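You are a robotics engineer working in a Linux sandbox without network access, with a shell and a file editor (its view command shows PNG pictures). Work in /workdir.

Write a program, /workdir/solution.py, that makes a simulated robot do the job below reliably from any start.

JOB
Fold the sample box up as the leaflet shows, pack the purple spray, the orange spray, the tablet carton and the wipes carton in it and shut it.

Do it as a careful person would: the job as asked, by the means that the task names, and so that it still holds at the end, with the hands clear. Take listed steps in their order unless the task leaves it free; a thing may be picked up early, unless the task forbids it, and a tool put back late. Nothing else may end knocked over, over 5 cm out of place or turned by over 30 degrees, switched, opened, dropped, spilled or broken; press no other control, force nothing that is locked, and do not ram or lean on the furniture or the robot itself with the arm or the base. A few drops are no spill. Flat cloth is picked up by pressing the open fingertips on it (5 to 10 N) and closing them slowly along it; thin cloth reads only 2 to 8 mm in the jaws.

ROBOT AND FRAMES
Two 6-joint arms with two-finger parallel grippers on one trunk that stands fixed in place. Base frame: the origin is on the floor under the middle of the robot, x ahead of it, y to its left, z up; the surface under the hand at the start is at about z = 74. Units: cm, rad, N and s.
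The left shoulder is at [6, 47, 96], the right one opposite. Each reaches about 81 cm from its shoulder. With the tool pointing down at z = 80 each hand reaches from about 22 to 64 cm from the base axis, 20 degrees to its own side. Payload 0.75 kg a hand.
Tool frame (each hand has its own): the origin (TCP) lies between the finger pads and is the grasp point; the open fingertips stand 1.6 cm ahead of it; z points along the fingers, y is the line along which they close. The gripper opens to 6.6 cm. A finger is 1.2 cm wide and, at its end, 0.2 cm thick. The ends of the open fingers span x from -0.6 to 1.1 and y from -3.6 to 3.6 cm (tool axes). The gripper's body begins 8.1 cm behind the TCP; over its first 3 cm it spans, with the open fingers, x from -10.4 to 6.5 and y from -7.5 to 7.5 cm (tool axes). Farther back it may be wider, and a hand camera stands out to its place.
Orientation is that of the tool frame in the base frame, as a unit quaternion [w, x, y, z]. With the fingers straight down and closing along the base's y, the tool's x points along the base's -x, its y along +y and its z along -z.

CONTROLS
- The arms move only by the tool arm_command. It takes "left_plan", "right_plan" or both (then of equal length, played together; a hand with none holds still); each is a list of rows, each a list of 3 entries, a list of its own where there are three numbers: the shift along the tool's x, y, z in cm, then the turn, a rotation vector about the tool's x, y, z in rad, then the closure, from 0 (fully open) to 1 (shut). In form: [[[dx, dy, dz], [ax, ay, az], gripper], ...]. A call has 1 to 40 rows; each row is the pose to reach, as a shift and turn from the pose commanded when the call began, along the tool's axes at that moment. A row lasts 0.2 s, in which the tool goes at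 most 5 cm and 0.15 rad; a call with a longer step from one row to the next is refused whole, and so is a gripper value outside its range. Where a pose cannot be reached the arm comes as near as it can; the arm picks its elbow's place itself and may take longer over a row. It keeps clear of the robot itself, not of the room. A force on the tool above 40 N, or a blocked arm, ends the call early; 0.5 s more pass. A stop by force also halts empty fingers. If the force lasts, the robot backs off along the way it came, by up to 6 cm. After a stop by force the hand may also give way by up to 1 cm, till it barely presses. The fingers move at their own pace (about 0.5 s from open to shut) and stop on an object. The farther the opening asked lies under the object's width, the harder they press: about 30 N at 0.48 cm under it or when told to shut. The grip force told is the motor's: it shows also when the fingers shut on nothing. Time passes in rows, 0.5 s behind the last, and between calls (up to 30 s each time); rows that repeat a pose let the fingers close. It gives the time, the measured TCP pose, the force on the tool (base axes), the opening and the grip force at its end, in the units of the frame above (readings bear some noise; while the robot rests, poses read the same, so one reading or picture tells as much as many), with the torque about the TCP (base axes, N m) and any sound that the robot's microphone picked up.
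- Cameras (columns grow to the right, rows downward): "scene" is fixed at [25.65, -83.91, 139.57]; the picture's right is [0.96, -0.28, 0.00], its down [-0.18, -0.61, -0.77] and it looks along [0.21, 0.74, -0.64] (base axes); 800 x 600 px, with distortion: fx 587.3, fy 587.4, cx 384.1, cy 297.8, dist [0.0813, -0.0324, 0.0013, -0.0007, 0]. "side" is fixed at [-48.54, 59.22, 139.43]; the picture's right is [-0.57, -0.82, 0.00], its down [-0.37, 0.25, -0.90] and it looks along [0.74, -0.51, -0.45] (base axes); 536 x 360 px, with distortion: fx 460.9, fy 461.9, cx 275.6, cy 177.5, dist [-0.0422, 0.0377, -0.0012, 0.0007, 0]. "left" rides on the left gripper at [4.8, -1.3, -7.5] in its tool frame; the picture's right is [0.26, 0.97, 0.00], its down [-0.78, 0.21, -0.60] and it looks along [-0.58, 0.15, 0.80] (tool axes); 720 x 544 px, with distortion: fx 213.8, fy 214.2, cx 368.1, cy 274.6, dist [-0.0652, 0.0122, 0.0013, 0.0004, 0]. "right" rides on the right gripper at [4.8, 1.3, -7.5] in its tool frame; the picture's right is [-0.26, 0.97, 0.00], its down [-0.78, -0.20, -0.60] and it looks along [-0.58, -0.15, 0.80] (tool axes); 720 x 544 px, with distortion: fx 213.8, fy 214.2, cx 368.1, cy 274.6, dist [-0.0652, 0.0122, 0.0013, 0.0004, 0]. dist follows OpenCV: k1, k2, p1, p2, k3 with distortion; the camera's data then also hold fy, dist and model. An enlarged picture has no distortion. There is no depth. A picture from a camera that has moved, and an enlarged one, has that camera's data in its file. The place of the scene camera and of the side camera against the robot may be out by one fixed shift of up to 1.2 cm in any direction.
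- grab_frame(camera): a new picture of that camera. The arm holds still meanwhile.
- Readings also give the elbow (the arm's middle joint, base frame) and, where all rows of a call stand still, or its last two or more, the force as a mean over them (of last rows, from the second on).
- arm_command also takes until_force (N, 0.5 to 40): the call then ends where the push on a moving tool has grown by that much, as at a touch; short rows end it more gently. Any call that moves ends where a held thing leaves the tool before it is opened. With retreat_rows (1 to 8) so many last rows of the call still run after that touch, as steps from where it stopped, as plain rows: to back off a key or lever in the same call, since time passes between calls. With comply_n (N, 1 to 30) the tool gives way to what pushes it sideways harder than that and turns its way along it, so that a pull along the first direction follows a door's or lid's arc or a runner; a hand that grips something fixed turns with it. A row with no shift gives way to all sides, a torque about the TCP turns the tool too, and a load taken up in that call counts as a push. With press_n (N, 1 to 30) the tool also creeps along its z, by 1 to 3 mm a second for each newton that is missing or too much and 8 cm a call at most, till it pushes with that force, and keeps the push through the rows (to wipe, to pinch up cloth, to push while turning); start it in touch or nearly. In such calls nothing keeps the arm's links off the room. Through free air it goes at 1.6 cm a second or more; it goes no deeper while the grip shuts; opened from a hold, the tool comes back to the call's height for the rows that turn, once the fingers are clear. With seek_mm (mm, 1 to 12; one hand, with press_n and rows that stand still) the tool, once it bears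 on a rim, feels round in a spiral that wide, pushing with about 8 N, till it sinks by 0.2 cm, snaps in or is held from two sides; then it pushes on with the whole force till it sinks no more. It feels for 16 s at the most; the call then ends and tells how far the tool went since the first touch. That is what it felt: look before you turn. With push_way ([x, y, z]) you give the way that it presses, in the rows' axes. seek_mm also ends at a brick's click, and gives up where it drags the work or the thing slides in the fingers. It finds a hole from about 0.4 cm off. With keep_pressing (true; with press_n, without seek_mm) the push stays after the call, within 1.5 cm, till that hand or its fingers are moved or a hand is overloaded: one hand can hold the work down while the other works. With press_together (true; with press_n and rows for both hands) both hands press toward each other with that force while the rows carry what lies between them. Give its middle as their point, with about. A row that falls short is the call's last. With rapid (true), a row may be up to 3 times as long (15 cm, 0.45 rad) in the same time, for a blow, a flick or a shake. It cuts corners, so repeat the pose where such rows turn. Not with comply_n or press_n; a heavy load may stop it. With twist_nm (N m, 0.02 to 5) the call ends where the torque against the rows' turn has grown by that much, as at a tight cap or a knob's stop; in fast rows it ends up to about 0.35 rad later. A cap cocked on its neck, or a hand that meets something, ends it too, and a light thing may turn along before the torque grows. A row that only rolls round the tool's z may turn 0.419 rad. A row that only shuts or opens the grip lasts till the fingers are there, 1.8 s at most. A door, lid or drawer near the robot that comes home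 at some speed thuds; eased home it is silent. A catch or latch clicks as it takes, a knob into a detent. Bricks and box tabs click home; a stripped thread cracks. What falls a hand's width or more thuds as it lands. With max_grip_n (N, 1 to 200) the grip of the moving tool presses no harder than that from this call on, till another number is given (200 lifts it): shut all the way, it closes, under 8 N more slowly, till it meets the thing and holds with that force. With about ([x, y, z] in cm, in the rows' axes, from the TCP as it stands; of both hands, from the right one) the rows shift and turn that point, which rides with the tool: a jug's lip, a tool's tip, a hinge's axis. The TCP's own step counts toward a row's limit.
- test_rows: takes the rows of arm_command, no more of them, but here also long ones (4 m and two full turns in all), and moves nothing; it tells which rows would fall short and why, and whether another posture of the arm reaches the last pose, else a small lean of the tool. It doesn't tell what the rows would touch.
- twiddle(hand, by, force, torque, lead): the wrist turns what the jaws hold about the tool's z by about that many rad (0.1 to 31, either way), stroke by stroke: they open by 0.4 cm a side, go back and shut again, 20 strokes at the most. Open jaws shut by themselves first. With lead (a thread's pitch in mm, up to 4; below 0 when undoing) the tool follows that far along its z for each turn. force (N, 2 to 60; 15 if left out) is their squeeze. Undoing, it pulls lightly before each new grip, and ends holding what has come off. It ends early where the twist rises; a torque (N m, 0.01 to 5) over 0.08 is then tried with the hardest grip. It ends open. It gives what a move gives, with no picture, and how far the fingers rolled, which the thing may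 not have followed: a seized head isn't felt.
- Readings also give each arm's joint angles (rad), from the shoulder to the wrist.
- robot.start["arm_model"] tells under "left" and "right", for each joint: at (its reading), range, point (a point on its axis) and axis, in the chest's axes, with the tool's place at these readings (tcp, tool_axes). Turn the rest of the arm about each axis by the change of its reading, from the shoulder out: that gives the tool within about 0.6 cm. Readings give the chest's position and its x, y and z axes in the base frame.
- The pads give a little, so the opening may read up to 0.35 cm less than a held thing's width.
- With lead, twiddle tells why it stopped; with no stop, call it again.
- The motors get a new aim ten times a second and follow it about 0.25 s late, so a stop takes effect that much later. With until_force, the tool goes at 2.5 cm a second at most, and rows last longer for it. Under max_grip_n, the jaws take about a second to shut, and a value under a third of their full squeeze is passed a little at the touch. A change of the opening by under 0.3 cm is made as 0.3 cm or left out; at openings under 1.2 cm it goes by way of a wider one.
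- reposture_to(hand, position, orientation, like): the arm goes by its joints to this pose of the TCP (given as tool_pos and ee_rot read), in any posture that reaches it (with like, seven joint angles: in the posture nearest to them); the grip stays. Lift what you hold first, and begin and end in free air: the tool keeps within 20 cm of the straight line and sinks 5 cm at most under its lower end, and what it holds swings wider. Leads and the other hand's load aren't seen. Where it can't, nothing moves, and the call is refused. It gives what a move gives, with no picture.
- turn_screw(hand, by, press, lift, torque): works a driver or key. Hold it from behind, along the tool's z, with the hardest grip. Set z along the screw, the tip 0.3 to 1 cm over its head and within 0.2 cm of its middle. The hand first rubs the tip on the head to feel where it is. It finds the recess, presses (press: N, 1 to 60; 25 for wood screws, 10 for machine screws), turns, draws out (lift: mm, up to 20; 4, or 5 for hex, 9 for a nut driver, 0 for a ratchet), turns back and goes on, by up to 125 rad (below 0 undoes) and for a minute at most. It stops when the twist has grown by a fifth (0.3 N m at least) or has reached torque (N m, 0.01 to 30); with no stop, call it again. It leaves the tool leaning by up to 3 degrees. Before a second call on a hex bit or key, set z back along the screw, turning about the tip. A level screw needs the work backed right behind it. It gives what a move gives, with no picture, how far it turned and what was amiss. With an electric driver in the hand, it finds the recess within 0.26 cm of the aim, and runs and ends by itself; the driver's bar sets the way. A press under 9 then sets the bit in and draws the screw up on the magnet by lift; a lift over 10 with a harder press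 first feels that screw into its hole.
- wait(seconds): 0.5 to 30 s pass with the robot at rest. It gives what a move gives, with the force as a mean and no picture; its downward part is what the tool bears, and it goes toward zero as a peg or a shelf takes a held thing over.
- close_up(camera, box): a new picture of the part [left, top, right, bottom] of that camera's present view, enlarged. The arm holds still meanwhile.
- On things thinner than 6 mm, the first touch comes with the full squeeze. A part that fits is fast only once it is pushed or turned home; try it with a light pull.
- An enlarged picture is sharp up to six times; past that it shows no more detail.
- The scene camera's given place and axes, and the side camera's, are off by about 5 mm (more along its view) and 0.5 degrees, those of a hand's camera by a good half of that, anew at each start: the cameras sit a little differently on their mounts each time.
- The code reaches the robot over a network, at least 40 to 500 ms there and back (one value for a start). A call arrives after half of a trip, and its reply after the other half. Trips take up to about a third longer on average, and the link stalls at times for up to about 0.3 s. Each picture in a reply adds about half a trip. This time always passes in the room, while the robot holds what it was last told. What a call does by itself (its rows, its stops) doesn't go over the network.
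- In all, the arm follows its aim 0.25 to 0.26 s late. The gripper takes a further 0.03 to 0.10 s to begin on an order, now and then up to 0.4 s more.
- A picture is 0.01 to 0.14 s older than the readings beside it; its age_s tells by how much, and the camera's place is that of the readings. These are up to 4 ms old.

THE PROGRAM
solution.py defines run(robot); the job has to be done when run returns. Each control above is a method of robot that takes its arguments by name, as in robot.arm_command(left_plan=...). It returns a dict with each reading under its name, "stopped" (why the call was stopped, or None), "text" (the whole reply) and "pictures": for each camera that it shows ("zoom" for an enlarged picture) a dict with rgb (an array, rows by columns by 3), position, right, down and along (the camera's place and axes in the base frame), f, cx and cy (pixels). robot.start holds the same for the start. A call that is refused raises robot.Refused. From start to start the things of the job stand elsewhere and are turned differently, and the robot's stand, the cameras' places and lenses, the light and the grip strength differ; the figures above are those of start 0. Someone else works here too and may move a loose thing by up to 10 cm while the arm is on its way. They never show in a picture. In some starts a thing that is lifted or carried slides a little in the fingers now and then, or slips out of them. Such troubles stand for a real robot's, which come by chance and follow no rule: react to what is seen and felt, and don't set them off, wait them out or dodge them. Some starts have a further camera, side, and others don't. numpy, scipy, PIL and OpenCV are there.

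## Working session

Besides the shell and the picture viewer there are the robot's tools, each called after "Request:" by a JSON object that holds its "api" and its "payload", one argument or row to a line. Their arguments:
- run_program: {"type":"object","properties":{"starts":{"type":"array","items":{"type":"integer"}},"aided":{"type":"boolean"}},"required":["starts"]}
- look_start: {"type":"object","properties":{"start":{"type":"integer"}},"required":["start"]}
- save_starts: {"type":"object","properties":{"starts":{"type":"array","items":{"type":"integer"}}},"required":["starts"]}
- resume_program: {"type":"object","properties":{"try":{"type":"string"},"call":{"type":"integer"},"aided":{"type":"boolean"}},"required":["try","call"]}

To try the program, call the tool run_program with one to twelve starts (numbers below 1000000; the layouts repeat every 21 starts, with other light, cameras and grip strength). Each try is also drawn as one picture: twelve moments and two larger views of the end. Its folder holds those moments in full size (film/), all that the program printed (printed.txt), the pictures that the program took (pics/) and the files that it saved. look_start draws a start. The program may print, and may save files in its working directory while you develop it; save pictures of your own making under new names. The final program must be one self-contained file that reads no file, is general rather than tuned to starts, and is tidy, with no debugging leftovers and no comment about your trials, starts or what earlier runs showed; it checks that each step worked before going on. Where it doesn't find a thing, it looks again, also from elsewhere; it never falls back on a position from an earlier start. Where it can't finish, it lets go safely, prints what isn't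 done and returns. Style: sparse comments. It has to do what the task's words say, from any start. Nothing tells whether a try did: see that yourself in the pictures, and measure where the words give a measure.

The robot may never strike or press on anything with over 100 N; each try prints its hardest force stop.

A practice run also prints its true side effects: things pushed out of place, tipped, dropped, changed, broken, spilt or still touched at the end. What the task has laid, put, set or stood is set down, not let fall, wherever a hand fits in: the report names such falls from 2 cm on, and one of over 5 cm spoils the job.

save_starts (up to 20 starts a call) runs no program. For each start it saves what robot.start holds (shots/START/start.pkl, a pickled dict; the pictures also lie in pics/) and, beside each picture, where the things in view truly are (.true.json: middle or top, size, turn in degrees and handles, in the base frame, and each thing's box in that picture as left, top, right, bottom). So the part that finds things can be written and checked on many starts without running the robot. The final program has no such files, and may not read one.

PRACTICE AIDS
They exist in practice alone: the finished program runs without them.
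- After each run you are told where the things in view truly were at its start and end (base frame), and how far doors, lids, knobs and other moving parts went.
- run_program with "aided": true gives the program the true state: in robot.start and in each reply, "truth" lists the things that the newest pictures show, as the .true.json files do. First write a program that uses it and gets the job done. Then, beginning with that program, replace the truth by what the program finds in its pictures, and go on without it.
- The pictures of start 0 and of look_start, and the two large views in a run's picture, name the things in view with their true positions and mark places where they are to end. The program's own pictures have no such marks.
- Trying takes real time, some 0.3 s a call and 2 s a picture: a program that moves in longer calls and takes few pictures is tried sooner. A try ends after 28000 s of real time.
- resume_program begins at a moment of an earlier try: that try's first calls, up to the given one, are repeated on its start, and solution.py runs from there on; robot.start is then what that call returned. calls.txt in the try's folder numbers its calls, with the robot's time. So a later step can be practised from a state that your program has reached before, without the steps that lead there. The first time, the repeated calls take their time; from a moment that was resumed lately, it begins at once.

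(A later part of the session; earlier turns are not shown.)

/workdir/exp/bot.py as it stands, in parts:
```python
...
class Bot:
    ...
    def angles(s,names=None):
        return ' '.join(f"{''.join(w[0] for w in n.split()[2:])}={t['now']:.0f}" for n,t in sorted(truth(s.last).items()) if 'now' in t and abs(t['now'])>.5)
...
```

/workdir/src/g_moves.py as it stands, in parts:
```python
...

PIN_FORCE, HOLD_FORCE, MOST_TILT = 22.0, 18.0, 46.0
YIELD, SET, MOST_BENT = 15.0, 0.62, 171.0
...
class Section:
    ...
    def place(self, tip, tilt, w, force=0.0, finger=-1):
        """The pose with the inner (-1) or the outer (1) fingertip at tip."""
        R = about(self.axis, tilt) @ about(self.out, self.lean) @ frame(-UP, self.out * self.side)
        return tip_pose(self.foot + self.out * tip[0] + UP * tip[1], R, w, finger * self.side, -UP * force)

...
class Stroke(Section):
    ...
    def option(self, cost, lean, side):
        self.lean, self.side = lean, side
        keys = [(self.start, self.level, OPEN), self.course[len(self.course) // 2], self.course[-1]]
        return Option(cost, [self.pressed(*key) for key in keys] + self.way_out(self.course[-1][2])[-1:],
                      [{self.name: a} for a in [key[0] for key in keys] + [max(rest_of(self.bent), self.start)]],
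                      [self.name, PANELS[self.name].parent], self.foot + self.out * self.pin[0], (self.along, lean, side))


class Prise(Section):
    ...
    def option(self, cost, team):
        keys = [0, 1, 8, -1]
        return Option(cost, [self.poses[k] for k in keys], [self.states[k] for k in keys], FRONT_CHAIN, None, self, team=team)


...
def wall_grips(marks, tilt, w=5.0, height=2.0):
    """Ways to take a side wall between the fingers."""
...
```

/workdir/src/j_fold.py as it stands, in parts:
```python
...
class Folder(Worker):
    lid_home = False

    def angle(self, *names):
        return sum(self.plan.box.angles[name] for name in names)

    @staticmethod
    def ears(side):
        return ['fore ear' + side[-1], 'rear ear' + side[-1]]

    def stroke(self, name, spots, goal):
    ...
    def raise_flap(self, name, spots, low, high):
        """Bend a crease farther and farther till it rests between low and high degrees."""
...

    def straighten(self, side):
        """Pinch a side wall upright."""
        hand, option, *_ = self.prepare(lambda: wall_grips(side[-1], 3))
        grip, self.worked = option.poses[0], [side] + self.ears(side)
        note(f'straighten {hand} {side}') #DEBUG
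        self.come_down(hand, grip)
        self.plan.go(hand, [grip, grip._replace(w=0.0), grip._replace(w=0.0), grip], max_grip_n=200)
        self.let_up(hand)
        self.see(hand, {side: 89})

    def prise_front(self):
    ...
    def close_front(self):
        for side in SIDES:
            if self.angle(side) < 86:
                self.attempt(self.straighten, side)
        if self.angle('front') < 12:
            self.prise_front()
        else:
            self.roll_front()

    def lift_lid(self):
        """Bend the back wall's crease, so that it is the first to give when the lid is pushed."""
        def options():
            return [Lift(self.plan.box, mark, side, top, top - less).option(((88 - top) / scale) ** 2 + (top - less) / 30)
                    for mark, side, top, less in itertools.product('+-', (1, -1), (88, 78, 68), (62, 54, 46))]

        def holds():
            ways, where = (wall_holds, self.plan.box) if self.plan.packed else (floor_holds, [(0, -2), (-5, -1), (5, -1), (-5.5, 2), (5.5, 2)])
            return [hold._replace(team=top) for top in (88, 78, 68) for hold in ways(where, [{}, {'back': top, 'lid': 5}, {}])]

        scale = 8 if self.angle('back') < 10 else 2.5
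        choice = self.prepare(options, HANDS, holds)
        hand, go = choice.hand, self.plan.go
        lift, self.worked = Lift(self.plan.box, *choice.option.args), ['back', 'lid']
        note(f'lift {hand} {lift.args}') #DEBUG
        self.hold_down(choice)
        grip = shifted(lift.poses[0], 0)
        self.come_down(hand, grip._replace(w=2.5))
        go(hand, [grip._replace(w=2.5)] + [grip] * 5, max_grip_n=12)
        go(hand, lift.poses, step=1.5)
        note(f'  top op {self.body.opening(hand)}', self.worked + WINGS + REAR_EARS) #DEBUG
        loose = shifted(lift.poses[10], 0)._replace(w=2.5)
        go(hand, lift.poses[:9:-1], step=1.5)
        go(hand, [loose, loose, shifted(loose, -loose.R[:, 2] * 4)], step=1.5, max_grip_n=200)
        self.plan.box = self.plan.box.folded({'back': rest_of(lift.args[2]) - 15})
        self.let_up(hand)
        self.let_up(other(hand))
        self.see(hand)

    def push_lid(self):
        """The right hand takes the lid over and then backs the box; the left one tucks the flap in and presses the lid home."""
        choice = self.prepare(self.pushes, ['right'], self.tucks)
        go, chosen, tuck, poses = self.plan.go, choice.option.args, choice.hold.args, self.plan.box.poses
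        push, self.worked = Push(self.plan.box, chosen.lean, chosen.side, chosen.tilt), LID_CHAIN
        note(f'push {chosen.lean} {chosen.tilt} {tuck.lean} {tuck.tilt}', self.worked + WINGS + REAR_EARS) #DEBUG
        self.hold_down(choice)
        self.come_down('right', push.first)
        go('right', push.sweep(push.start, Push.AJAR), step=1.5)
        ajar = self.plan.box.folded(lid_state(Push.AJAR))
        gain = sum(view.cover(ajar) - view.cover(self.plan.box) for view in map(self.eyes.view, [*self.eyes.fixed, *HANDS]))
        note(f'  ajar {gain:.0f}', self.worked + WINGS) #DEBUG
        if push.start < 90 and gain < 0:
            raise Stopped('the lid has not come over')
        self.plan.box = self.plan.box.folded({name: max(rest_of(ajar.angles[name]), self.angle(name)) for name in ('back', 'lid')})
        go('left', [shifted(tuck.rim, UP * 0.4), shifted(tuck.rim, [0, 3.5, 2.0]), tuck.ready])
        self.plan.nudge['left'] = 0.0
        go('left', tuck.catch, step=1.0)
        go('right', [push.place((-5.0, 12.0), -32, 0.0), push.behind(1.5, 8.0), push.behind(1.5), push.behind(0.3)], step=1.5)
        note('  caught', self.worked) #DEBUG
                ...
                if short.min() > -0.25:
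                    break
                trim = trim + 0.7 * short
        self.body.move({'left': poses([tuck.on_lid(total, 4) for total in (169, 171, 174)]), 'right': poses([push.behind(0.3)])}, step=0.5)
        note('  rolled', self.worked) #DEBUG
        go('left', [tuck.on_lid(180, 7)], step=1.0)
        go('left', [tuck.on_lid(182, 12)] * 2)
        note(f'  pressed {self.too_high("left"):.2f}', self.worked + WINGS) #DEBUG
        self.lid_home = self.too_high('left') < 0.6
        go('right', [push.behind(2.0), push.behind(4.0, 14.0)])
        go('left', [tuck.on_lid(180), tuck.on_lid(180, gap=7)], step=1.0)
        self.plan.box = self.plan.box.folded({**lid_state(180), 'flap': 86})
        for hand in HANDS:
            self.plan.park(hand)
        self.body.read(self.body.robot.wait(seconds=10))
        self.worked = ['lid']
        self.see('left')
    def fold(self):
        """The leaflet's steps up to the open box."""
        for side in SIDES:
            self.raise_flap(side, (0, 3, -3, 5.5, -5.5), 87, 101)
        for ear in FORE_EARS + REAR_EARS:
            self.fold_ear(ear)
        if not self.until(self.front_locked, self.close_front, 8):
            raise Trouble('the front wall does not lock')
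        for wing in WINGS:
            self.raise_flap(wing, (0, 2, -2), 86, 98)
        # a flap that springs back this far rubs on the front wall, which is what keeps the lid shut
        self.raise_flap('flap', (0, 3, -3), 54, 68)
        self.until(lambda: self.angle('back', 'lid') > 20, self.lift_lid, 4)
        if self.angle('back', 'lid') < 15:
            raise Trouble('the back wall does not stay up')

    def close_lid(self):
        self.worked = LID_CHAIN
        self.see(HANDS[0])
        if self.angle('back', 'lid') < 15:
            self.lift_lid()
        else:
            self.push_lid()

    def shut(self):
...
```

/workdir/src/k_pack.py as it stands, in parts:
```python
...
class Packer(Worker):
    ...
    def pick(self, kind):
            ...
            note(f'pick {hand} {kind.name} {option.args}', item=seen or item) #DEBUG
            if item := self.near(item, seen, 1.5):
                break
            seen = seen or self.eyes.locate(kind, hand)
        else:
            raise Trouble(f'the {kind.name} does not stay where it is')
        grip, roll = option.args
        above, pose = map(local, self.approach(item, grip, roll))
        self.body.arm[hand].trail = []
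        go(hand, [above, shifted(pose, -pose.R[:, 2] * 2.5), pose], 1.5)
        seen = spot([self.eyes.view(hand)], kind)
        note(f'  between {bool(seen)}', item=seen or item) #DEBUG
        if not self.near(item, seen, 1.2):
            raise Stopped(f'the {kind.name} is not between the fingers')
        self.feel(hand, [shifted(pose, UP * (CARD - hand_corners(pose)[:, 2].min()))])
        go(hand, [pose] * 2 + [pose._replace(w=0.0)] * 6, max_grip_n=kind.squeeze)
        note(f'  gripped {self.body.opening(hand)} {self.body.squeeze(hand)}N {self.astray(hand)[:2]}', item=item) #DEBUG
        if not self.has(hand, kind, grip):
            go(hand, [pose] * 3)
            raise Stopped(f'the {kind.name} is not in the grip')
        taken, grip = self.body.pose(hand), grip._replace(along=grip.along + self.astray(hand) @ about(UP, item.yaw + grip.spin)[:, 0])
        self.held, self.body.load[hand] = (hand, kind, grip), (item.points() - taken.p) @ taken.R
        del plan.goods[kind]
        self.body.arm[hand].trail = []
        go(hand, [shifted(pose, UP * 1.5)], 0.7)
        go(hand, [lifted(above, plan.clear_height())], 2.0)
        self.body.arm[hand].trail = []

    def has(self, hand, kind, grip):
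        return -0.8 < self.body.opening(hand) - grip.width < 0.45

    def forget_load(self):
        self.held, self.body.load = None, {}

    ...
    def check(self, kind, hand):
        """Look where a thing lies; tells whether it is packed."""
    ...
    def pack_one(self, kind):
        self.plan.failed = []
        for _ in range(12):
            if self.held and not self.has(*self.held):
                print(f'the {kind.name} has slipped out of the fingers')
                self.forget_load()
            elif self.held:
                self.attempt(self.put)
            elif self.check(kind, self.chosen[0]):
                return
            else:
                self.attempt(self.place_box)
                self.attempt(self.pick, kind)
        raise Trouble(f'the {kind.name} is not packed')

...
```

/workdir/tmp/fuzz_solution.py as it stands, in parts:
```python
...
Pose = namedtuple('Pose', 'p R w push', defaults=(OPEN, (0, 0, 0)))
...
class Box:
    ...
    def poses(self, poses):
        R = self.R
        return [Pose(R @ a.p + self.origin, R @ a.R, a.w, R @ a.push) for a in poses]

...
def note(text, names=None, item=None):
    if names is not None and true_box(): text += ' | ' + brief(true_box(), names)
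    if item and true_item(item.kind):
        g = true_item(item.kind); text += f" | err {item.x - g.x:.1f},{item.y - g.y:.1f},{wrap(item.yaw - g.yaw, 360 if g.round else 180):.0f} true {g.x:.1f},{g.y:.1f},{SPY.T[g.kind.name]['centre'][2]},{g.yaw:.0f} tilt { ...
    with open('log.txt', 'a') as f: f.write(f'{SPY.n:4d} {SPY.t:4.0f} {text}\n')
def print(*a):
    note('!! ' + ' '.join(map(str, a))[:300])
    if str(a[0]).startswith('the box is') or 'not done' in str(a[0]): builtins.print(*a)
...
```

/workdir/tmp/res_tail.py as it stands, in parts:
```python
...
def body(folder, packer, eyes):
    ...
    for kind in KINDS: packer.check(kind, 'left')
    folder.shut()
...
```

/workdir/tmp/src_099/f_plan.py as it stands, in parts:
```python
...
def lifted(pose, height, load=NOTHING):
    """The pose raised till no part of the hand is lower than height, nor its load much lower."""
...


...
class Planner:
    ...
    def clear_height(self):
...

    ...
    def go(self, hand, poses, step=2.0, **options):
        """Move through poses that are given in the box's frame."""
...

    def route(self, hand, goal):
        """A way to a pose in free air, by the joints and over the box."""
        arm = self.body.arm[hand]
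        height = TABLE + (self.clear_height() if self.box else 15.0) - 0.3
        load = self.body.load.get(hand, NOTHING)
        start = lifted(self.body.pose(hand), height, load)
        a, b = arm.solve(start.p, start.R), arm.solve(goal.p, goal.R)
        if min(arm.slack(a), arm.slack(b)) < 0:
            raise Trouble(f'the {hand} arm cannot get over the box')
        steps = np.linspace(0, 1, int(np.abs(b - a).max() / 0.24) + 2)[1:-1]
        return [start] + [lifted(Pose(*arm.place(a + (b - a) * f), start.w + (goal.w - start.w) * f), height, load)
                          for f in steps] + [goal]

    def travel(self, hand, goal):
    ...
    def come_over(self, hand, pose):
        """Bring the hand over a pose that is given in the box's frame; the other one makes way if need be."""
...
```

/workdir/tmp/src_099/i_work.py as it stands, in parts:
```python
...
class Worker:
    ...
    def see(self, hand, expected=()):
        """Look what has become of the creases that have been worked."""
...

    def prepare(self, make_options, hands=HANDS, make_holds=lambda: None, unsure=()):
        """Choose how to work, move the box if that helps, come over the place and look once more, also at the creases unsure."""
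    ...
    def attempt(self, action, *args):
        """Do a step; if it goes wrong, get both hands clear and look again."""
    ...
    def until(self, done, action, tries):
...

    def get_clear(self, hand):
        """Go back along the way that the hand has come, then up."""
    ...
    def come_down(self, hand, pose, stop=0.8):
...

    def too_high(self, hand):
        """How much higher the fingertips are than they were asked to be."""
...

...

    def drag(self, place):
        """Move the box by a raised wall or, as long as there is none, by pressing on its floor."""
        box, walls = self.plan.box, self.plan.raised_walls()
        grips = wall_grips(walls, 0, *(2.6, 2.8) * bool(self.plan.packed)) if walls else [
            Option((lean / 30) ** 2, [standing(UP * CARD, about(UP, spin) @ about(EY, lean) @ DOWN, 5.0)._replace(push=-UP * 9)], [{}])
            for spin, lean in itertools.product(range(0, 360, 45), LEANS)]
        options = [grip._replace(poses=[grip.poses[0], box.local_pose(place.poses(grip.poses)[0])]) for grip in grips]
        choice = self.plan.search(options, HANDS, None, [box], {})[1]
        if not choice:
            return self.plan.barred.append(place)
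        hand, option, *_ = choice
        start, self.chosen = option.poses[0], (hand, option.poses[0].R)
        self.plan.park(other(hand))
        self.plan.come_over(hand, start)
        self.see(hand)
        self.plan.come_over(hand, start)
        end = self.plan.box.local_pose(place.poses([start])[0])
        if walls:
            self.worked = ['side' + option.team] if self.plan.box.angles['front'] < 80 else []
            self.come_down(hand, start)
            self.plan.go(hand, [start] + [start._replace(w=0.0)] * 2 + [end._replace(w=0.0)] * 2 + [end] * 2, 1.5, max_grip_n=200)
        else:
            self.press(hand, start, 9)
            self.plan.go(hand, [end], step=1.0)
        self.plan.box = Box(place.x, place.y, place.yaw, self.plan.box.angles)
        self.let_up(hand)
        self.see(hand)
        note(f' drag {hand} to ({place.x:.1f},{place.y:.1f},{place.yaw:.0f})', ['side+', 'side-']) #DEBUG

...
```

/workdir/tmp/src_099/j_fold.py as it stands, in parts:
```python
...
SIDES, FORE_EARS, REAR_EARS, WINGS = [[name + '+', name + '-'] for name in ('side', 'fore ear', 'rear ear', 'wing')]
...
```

```bash
cd /workdir && tail -12 runs/102_start44/log.txt | cut -c1-200; sed -n '1155,1182p' runs/102_start44/calls.txt | tr '\n' ';'; ls runs/102_start44/pics | tail -32 | tr '\n' ' '; cat tmp/mont.py; cat tmp/fuzz1.txt | grep -v "packed and shut" | cut -c1-230; wc -l tmp/fuzz1.txt
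```

```text
1099 1396    miss left -0.07 [0.13 0.06]
1107 1408   top op 0.22 | (39.8,1.7,1) back=-0 lid=1 rear ear+=89 rear ear-=91 wing+=88 wing-=90
1117 1417    look 2 [-0.   -0.06  0.06]  | (39.7,1.9,2) back=26 lid=-1
1121 1417   check purple spray False [-1.69 20.96  0.3 ] 82 | err -0.6,0.5,-3 true 37.3,22.3,76.1,87 tilt 90
1140 1448  drag left to (39.0,4.9,2) | (39.8,4.6,1) side+=90 side-=90
1154 1461 pick left purple spray (Grip(spin=0, lean=-12, along=0, width=3.1), 0) | err -0.9,0.5,2 true 37.3,22.3,76.1,87 tilt 90
1157 1463   between True | err -1.0,0.7,3 true 37.3,22.3,76.1,87 tilt 90
1159 1466    miss left 0.29 [-0.01  0.17]
1161 1470   gripped 2.93 16.1N [-0.24  0.28] | err -0.6,0.5,2 true 37.0,22.3,76.2,87 tilt 90
1173 1482 put [ 1.62 -5.65  0.3 ] -0 cost 0.4 op 0.0 | err 13.6,-36.1,-88 true 27.2,35.1,1.6,90 tilt 90
1179 1487   down -0.91 off [-0.08  0.19] [-0.18  0.36] op 0.0 | err 13.6,-36.1,-88 true 27.2,35.1,1.6,90 tilt 90
1211 1527 !! the purple spray is not to be seen; not done: packing it, shutting it
1155 1461.3 s test_rows;1156 1463.4 s arm_command;1157 1463.7 s grab_frame;1158 1464.3 s test_rows;1159 1465.8 s arm_command;1160 1466.1 s test_rows;1161 1470.1 s arm_command;1162 1470.3 s test_rows;1163 1471.7 s arm_command;1164 1471.9 s test_rows;1165 1473.5 s arm_command;1166 1474.4 s reposture_to;1167 1474.6 s test_rows;1168 1479.1 s arm_command;1169 1479.4 s grab_frame;1170 1479.8 s close_up;1171 1481.0 s reposture_to;1172 1481.3 s test_rows;1173 1482.5 s arm_command;1174 1482.7 s test_rows;1175 1484.4 s arm_command;1176 1484.6 s test_rows;1177 1485.5 s arm_command;1178 1485.8 s test_rows;1179 1487.1 s arm_command;1180 1487.4 s test_rows;1181 1489.9 s arm_command;1182 1490.1 s test_rows;917_left.json 917_left.png 921_right.json 921_right.png 939_right.json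 939_right.png 940_zoom.json 940_zoom.png 941_scene.json 941_scene.png 942_left.json 942_left.png 949_left.json 949_left.png 959_left.json 959_left.png 966_right.json 966_right.png 967_zoom.json 967_zoom.png 984_right.json 984_right.png 985_zoom.json 985_zoom.png 986_scene.json 986_scene.png 987_left.json 987_left.png 991_right.json 991_right.png 992_zoom.json 992_zoom.png import sys,glob
from tmp.d import *
d='runs/'+sys.argv[1]; pm=picmap(d); a,b=int(sys.argv[2]),int(sys.argv[3]); ims=[]
for c in sorted(pm):
    if a<=c<=b:
        im=cv2.imread(pm[c]); im=cv2.resize(im,(400,300)); cv2.putText(im,f'{c} '+pm[c].split('_')[-1],(5,18),0,0.6,(0,0,255),2); ims.append(im)
ims=ims[:12]
while len(ims)%3: ims.append(0*ims[0])
cv2.imwrite('tmp/mont.png',np.vstack([np.hstack(ims[i:i+3]) for i in range(0,len(ims),3)]))
6: edge 24 sam(40,-13,172) pur(42,24,63) ora(39,19,63) tab(64,0,172) wip(63,24,-163) the tablet carton is not packed; not done: packing it, shutting it  drags 6 puts 2 !! 13
9: edge 28 sam(43,-9,197) pur(39,27,130) ora(43,23,130) tab(70,1,-23) wip(72,24,-66) the tablet carton is not packed; not done: packing it, shutting it  drags 7 puts 2 !! 13
12: edge 21 sam(42,-16,160) pur(30,22,-87) ora(30,28,-87) tab(63,29,137) wip(54,27,-33) the purple spray is not packed; not done: packing it, shutting it  drags 6 puts 4 !! 13
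14: edge 28 sam(43,-8,202) pur(39,24,94) ora(40,17,94) tab(63,14,26) wip(64,2,53) the wipes carton is not packed; not done: packing it, shutting it  drags 8 puts 3 !! 13
16: edge 25 sam(41,-17,171) pur(34,17,135) ora(38,12,135) tab(64,1,109) wip(67,31,59) the tablet carton is not packed; not done: packing it, shutting it  drags 8 puts 2 !! 13
18: edge 30 sam(47,-9,185) pur(40,27,140) ora(45,23,140) tab(72,1,86) wip(63,19,50) the tablet carton is not packed; not done: packing it, shutting it  drags 8 puts 2 !! 13
24: edge 22 sam(38,-10,180) pur(30,23,135) ora(35,19,135) tab(60,22,-32) wip(64,1,109) the wipes carton is not packed; not done: packing it, shutting it  drags 7 puts 3 !! 13
25: edge 20 sam(35,-16,172) pur(33,12,-99) ora(34,19,-99) tab(56,28,-53) wip(57,5,15) the wipes carton is not packed; not done: packing it, shutting it  drags 5 puts 9 !! 1
33: edge 23 sam(40,-4,165) pur(34,25,-2) ora(28,25,-2) tab(61,21,55) wip(64,1,18) the wipes carton is not packed; not done: packing it, shutting it  drags 6 puts 3 !! 13
36: edge 20 sam(36,-5,174) pur(35,27,48) ora(31,23,48) tab(61,29,-58) wip(50,29,16) the wipes carton is not packed; not done: packing it, shutting it  drags 6 puts 9 !! 1
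46: edge 29 sam(42,-15,188) pur(42,23,89) ora(42,17,89) tab(69,15,106) wip(66,2,-142) the wipes carton is not packed; not done: packing it, shutting it  drags 8 puts 4 !! 13
47: edge 30 sam(44,-16,202) pur(39,19,90) ora(39,13,90) tab(67,17,116) wip(70,6,40) the wipes carton is not packed; not done: packing it, shutting it  drags 7 puts 3 !! 13
49: edge 22 sam(40,-13,188) pur(33,17,99) ora(34,11,99) tab(66,16,-140) wip(46,22,156) the wipes carton is not packed; not done: packing it, shutting it  drags 8 puts 10 !! 1
50: edge 27 sam(47,-10,209) pur(38,16,-84) ora(37,22,-84) tab(71,12,-62) wip(68,0,36) the tablet carton is not packed; not done: packing it, shutting it  drags 8 puts 2 !! 13
55: edge 28 sam(48,-16,163) pur(38,26,74) ora(36,20,74) tab(70,2,-3) wip(51,19,-165) the tablet carton is not packed; not done: packing it, shutting it  drags 7 puts 2 !! 13
63: edge 25 sam(46,-16,180) pur(28,19,176) ora(35,19,176) tab(53,15,-115) wip(65,4,6) the wipes carton is not packed; not done: packing it, shutting it  drags 4 puts 3 !! 13
65: edge 29 sam(46,-13,202) pur(38,22,147) ora(43,18,147) tab(58,14,-22) wip(66,1,-115) the wipes carton is not packed; not done: packing it, shutting it  drags 9 puts 3 !! 14
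73: edge 23 sam(42,-17,160) pur(35,21,110) ora(38,15,110) tab(64,3,-37) wip(48,29,117) the tablet carton is not packed; not done: packing it, shutting it  drags 5 puts 2 !! 13
74: edge 29 sam(45,-8,190) pur(36,20,-179) ora(42,20,-179) tab(65,30,100) wip(66,1,-125) the wipes carton is not packed; not done: packing it, shutting it  drags 11 puts 3 !! 13
77: edge 27 sam(44,-15,170) pur(38,19,-133) ora(42,24,-133) tab(71,22,-122) wip(68,5,-58) the wipes carton is not packed; not done: packing it, shutting it  drags 6 puts 4 !! 13
78: edge 23 sam(43,-11,201) pur(35,21,-96) ora(36,28,-96) tab(65,4,-24) wip(65,16,-75) the tablet carton is not packed; not done: packing it, shutting it  drags 8 puts 2 !! 13
82: edge 30 sam(48,-16,210) pur(38,22,-99) ora(39,28,-99) tab(53,27,-152) wip(66,4,37) the wipes carton is not packed; not done: packing it, shutting it  drags 9 puts 3 !! 13
87: edge 25 sam(44,-16,179) pur(37,17,14) ora(30,15,14) tab(53,23,-72) wip(66,0,-163) the wipes carton is not packed; not done: packing it, shutting it  drags 8 puts 3 !! 13
89: edge 24 sam(45,-7,190) pur(40,22,-90) ora(40,28,-90) tab(66,5,89) wip(66,15,41) the tablet carton is not packed; not done: packing it, shutting it  drags 9 puts 2 !! 13
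100: edge 30 sam(47,-6,205) pur(42,23,-2) ora(36,23,-2) tab(69,25,69) wip(68,2,9) the wipes carton is not packed; not done: packing it, shutting it  drags 12 puts 3 !! 13
99 tmp/fuzz1.txt
```

```bash
cd /workdir && PYTHONPATH=$PYTHONPATH:. python3 tmp/mont.py 102_start44 1150 1186; cat runs/102_start44/printed.txt | tail -3; ls runs/102_start44/film
```

```text
the purple spray is not to be seen; not done: packing it, shutting it
00_0s.png
01_75s.png
02_151s.png
03_329s.png
04_489s.png
05_636s.png
06_823s.png
07_1060s.png
08_1212s.png
09_1337s.png
10_1421s.png
11_1537s.png
```

View /workdir/tmp/mont.png

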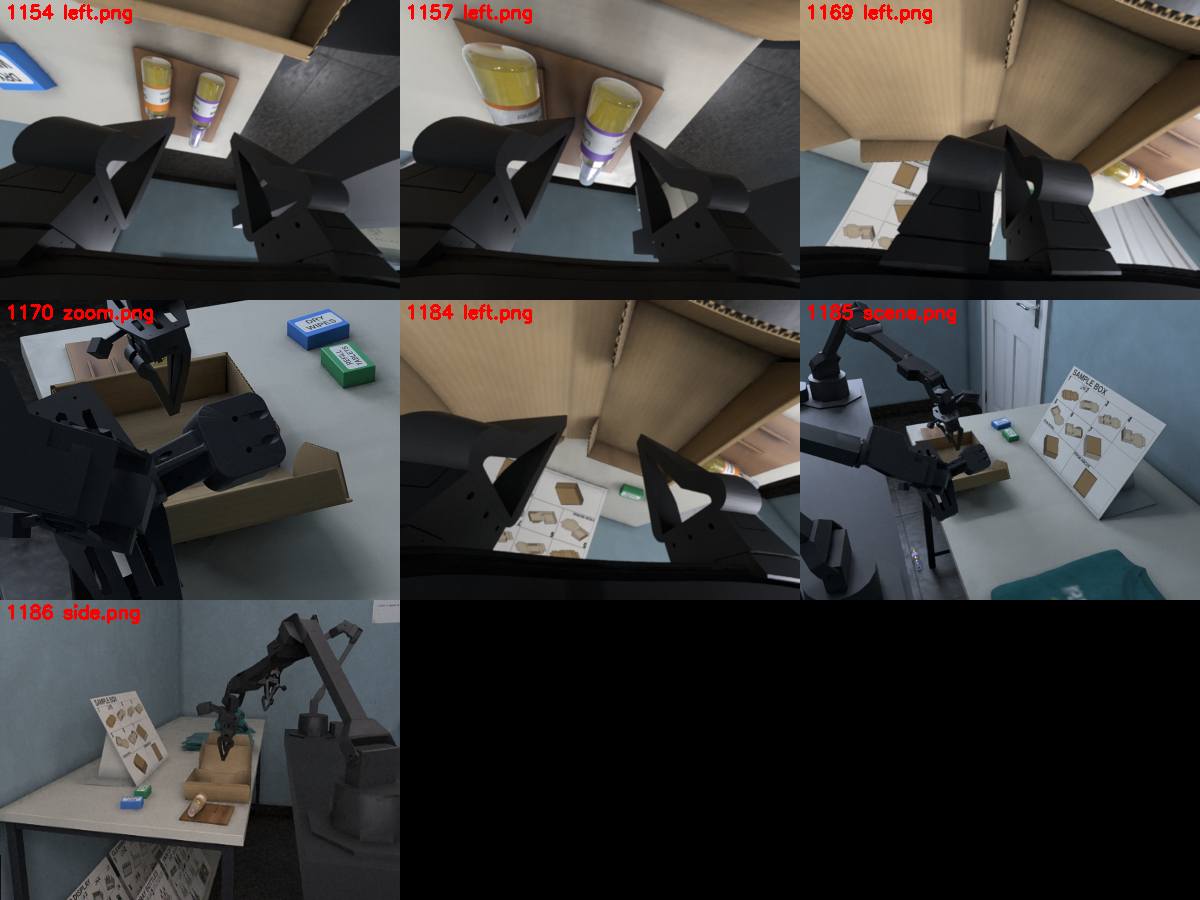

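```bash
cd /workdir && python3 - <<'EOF'
from tmp.ed import sub
# side walls eased outward
sub('src/j_fold.py','''    def straighten(self, side):
        """Pinch a side wall upright."""
        hand, option, *_ = self.prepare(lambda: wall_grips(side[-1], 3))
        grip, self.worked = option.poses[0], [side] + self.ears(side)
''','''    def straighten(self, side, tilt):
        """Pinch a side wall, with the fingers leaning inward by tilt."""
        hand, option, *_ = self.prepare(lambda: self.wall_grips(side[-1], tilt))
        grip, self.worked = option.poses[0], [side] + self.ears(side) * (self.angle('front') < 80)
''')
sub('src/j_fold.py','''        self.see(hand, {side: 89})
''','''        note('  eased', SIDES + WINGS) #DEBUG
        self.see(hand, {side: 89 + 0.7 * min(tilt, 0)})
''')
sub('src/j_fold.py','self.attempt(self.straighten, side)\n','self.attempt(self.straighten, side, 3)\n')
sub('src/j_fold.py','''        self.until(lambda: self.angle('back', 'lid') > 20, self.lift_lid, 4)
''','''        self.spread_sides(SPREAD)
        self.until(lambda: self.angle('back', 'lid') > 20, self.lift_lid, 4)
''')
sub('src/j_fold.py','''    def lift_lid(self):
''','''    def spread_sides(self, degrees):
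        """The lid's wings would land on side walls that lean inward."""
        for side in SIDES:
            self.attempt(self.straighten, side, -degrees)

    def lift_lid(self):
''')
sub('src/j_fold.py','''            self.lift_lid()
        else:
            self.push_lid()
''','''            return self.lift_lid()
        if self.pushed:
            self.spread_sides(SPREAD + 3 * min(self.pushed, 2))
        self.push_lid()
''')
sub('src/j_fold.py','''    lid_home = False
''','''    lid_home, pushed = False, 0
''')
sub('src/j_fold.py','''        self.come_down('right', push.first)
''','''        self.come_down('right', push.first)
        self.pushed += 1
''')
sub('src/j_fold.py',"self.lid_home = self.too_high('left') < 0.6","self.lid_home = abs(self.too_high('left')) < 0.7")
sub('src/j_fold.py',"self.raise_flap(wing, (0, 2, -2), 86, 98)","self.raise_flap(wing, (0, 2, -2), 87, 99)")
sub('src/j_fold.py',"note(f'  ajar {gain:.0f}', self.worked + WINGS)","note(f'  ajar {gain:.0f}', self.worked + WINGS + SIDES)")
sub('src/i_work.py','''        grips = wall_grips(walls, 0, *(2.6, 2.8) * bool(self.plan.packed)) if walls else [
''','''        grips = self.wall_grips(walls, -SPREAD * (box.angles['front'] > 80)) if walls else [
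''')
sub('src/i_work.py','''    def drag(self, place):
''','''    def wall_grips(self, marks, tilt):
        """In a box that holds goods the fingers open less widely and stay higher up."""
        return wall_grips(marks, tilt, *(2.6, 2.8) * bool(self.plan.packed))

    def drag(self, place):
''')
sub('src/g_moves.py','PIN_FORCE, HOLD_FORCE, MOST_TILT = 22.0, 18.0, 46.0','PIN_FORCE, HOLD_FORCE, MOST_TILT, SPREAD = 22.0, 18.0, 46.0, 4.0')
# carrying
sub('src/k_pack.py','''        go(hand, [lifted(above, plan.clear_height())], 2.0)
        self.body.arm[hand].trail = []
''','''        self.body.arm[hand].trail = []
''')
sub('src/k_pack.py','''        self.see(hand)
        plan.come_over(hand, pose)
''','''        self.see(hand)
        plan.come_over(hand, pose)
        if not self.has(*self.held):
            return
''')
sub('src/k_pack.py','''        self.plan.failed = []
        for _ in range(12):
            if self.held and not self.has(*self.held):
                print(f'the {kind.name} has slipped out of the fingers')
                self.forget_load()
            elif self.held:
                self.attempt(self.put)
            elif self.check(kind, self.chosen[0]):
                return
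            else:
''','''        self.plan.failed, fallen = [], False
        for _ in range(16):
            if self.held and not self.has(*self.held):
                print(f'the {kind.name} has slipped out of the fingers')
                self.forget_load()
                self.get_clear(self.chosen[0])
                fallen = True
            elif self.held:
                self.attempt(self.put)
            elif self.check(kind, self.chosen[0]) and not fallen:
                return
            else:
                fallen = False
''')
sub('src/f_plan.py','''        """A way to a pose in free air, by the joints and over the box."""
''','''        """A way to a pose in free air, by the joints and over the box; a load is turned last, once it is clear of the table's edge."""
''')
sub('src/f_plan.py','''        steps = np.linspace(0, 1, int(np.abs(b - a).max() / 0.24) + 2)[1:-1]
        return [start] + [lifted(Pose(*arm.place(a + (b - a) * f), start.w + (goal.w - start.w) * f), height, load)
                          for f in steps] + [goal]
''','''        corners = [a, np.r_[b[:5], a[5]], b] if len(load) and abs(b - a)[5] > 0.3 else [a, b]
        joints = np.vstack([np.linspace(one, two, int(np.abs(two - one).max() / 0.24) + 2)[1:] for one, two in zip(corners, corners[1:])])
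        return [start] + [lifted(Pose(*arm.place(q), w), height, load)
                          for q, w in zip(joints[:-1], np.linspace(start.w, goal.w, len(joints) + 1)[1:])] + [goal]
''')
EOF
for n in 3 12 25 36 49; do echo "== $n"; grep -E '!!|pick|put |check' /tmp/mk/f$n/log.txt | cut -c11-120 | tail -22 | uniq | head -9; done
```

```text
== 3
pick left orange spray (Grip(spin=180, lean=-12, along=0, width=3.1), 0) | err 0.0,0.0,0 true 32.7,22.0,76.1,2
put [ 1.58 -2.22  0.3 ] -180 cost 8.3 op 0.0 | err 7.4,-21.0,-74 true 32.7,22.0,76.1,254 tilt 90
  check orange spray True [ 1.58 -2.22  0.3 ] -180 | err 7.4,-21.0,-74 true 32.7,22.0,76.1,254 tilt 90
  check tablet carton False [20.95 15.06  0.3 ] -10 | err 0.0,0.0,0 true 59.6,18.1,75.1,-10 tilt 0
pick left tablet carton (Grip(spin=0, lean=-24, along=0, width=4.0), 0) | err 0.0,0.0,0 true 59.6,18.1,75.1,-1
put [3.76 2.95 0.3 ] -90 cost 0.3 op 0.0 | err -17.3,-12.1,-80 true 59.6,18.1,75.1,-10 tilt 0
  check tablet carton True [3.76 2.4  0.3 ] -90 | err -17.3,-12.6,-80 true 59.6,18.1,75.1,-10 tilt 0
  check wipes carton False [17.31 -2.13  0.3 ] 75 | err 0.0,0.0,0 true 55.8,0.9,75.0,75 tilt 0
pick right wipes carton (Grip(spin=0, lean=-46, along=0, width=4.5), 0) | err 0.0,0.0,0 true 55.8,0.9,75.0,75 
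== 12
!! no hand can take the purple spray
  check purple spray False [ 7.5  -8.44  0.3 ] -167 | err 5.2,-26.8,-171 true 30.3,21.9,76.1,3 tilt 90
!! no hand can take the purple spray
  check purple spray False [ 7.46 -8.44  0.3 ] -167 | err 5.2,-26.8,-171 true 30.3,21.9,76.1,3 tilt 90
!! no hand can take the purple spray
  check purple spray False [ 7.5  -8.46  0.3 ] -167 | err 5.2,-26.8,-171 true 30.3,21.9,76.1,3 tilt 90
!! no hand can take the purple spray
  check purple spray False [ 7.42 -8.5   0.3 ] -167 | err 5.2,-26.8,-171 true 30.3,21.9,76.1,3 tilt 90
!! no hand can take the purple spray
== 25
pick left tablet carton (Grip(spin=180, lean=0, along=0, width=4.0), 0) | err 0.0,0.0,0 true 56.5,28.4,75.1,-5
put [3.76 3.35 0.3 ] 90 cost 0.0 op 0.0 | err -26.1,-28.1,-38 true 56.5,28.4,75.1,-53 tilt 0
  check tablet carton True [3.76 2.4  0.3 ] 90 | err -26.1,-29.1,-38 true 56.5,28.4,75.1,-53 tilt 0
  check wipes carton False [30.48  7.69  0.3 ] 15 | err 0.0,0.0,0 true 57.1,4.5,75.0,15 tilt 0
pick left wipes carton (Grip(spin=180, lean=46, along=1.2, width=4.5), 10) | err 0.0,0.0,0 true 57.1,4.5,75.0,
put [17.38 -2.9   0.3 ] -90 cost 20.2 op 0.0 | err -13.1,-10.5,75 true 57.1,4.5,75.0,15 tilt 0
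  check wipes carton False [17.38 -2.9   0.3 ] -90 | err -13.1,-10.5,75 true 57.1,4.5,75.0,15 tilt 0
pick right wipes carton (Grip(spin=0, lean=12, along=0, width=4.5), 0) | err -13.1,-10.5,75 true 57.1,4.5,75.0
put [17.16 -2.89  0.3 ] -180 cost 20.2 op 0.0 | err -13.1,-10.5,-15 true 57.1,4.5,75.0,15 tilt 0
== 36
pick left tablet carton (Grip(spin=180, lean=12, along=0, width=4.0), 0) | err 0.0,0.0,0 true 60.9,28.8,75.1,-
put [3.7  3.68 0.3 ] 90 cost 0.2 op 0.0 | err -28.8,-19.6,-20 true 60.9,28.8,75.1,-58 tilt 0
  check tablet carton True [3.7 2.4 0.3] 90 | err -28.5,-20.9,-20 true 60.9,28.8,75.1,-58 tilt 0
  check wipes carton False [25.52 19.2   0.3 ] 4 | err 0.0,0.0,0 true 50.3,28.8,75.0,16 tilt 0
pick left wipes carton (Grip(spin=0, lean=0, along=0, width=4.5), 0) | err 0.0,0.0,0 true 50.3,28.8,75.0,16 ti
put [16.44  6.97  0.3 ] -12 cost 20.2 op 0.0 | err -6.3,-13.8,-16 true 50.3,28.8,75.0,16 tilt 0
  check wipes carton False [16.44  6.97  0.3 ] -12 | err -6.3,-13.8,-16 true 50.3,28.8,75.0,16 tilt 0
pick left wipes carton (Grip(spin=0, lean=0, along=0, width=4.5), 0) | err -6.3,-13.8,-16 true 50.3,28.8,75.0,
put [16.31  7.05  0.3 ] -12 cost 20.2 op 0.0 | err -6.3,-13.8,-16 true 50.3,28.8,75.0,16 tilt 0
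== 49
pick right tablet carton (Grip(spin=180, lean=-24, along=0, width=4.0), 0) | err -22.2,-18.8,-40 true 66.2,15.
put [3.51 3.29 0.3 ] -90 cost 0.0 op 0.0 | err -36.9,-18.1,74 true 66.2,15.8,75.1,-140 tilt 0
  check tablet carton True [3.51 2.4  0.3 ] -90 | err -36.5,-18.9,74 true 66.2,15.8,75.1,-140 tilt 0
  check wipes carton False [28.96 18.95  0.3 ] 132 | err 0.0,0.0,0 true 46.3,22.3,75.0,156 tilt 0
pick left wipes carton (Grip(spin=180, lean=0, along=0, width=4.5), 0) | err 0.0,0.0,0 true 46.3,22.3,75.0,156
put [25.46  9.21  0.3 ] -24 cost 20.5 op 0.0 | err 0.7,-10.3,24 true 46.3,22.3,75.0,156 tilt 0
  check wipes carton False [25.46  9.21  0.3 ] -24 | err 0.7,-10.3,24 true 46.3,22.3,75.0,156 tilt 0
pick left wipes carton (Grip(spin=180, lean=0, along=0, width=4.5), 0) | err 0.7,-10.3,24 true 46.3,22.3,75.0,
put [25.58  9.11  0.3 ] -24 cost 20.5 op 0.0 | err 0.7,-10.3,24 true 46.3,22.3,75.0,156 tilt 0
```

```bash
cd /workdir && ls && wc -l src/*.py exp/hybrid.py && cat b.sh fuzz.sh mocks.sh
```

```text
b.sh
build.sh
exp
fuzz.py
fuzz.sh
lg.py
lib.sh
mkres.py
mock.py
mocks.sh
peak.sh
pics
runs
shots
solution.py
src
start0
tmp
tools_montage.py
    61 src/a_math.py
   229 src/b_arm.py
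   167 src/c_box.py
   205 src/d_view.py
   121 src/e_goods.py
   248 src/f_plan.py
   318 src/g_moves.py
   312 src/h_eyes.py
   170 src/i_work.py
   303 src/j_fold.py
   219 src/k_pack.py
    25 src/l_job.py
   120 exp/hybrid.py
  2498 total
#!/bin/bash
cd /workdir; cat src/[a-z]_*.py exp/hybrid.py "$@" > solution.py
#!/bin/bash
cd /workdir; cat src/[a-z]_*.py exp/hybrid.py > tmp/fuzz_solution.py
echo "$@" | tr ' ' '\n' | OMP_NUM_THREADS=1 OPENBLAS_NUM_THREADS=1 xargs -P ${P:-2} -I{} sh -c 'echo "{}: $(python3 fuzz.py {} 2>&1 | tail -3 | cut -c1-150 | tr "\n" " ") drags $(grep -c " drag " /tmp/mk/f{}/log.txt) puts $(grep -c " put " /tmp/mk/f{}/log.txt) !! $(grep -c "!!" /tmp/mk/f{}/log.txt)"'
#!/bin/bash
cd /workdir; echo "$@" | tr ' ' '\n' | OMP_NUM_THREADS=1 OPENBLAS_NUM_THREADS=1 xargs -P 2 -I{} sh -c 'echo "{}: $(python3 mock.py {} 2>&1 | tail -3 | cut -c1-150 | tr "\n" " ") drags $(grep -c " drag " /tmp/mk/{}/log.txt) puts $(grep -c " put " /tmp/mk/{}/log.txt) !! $(grep -c "!!" /tmp/mk/{}/log.txt)"'
```

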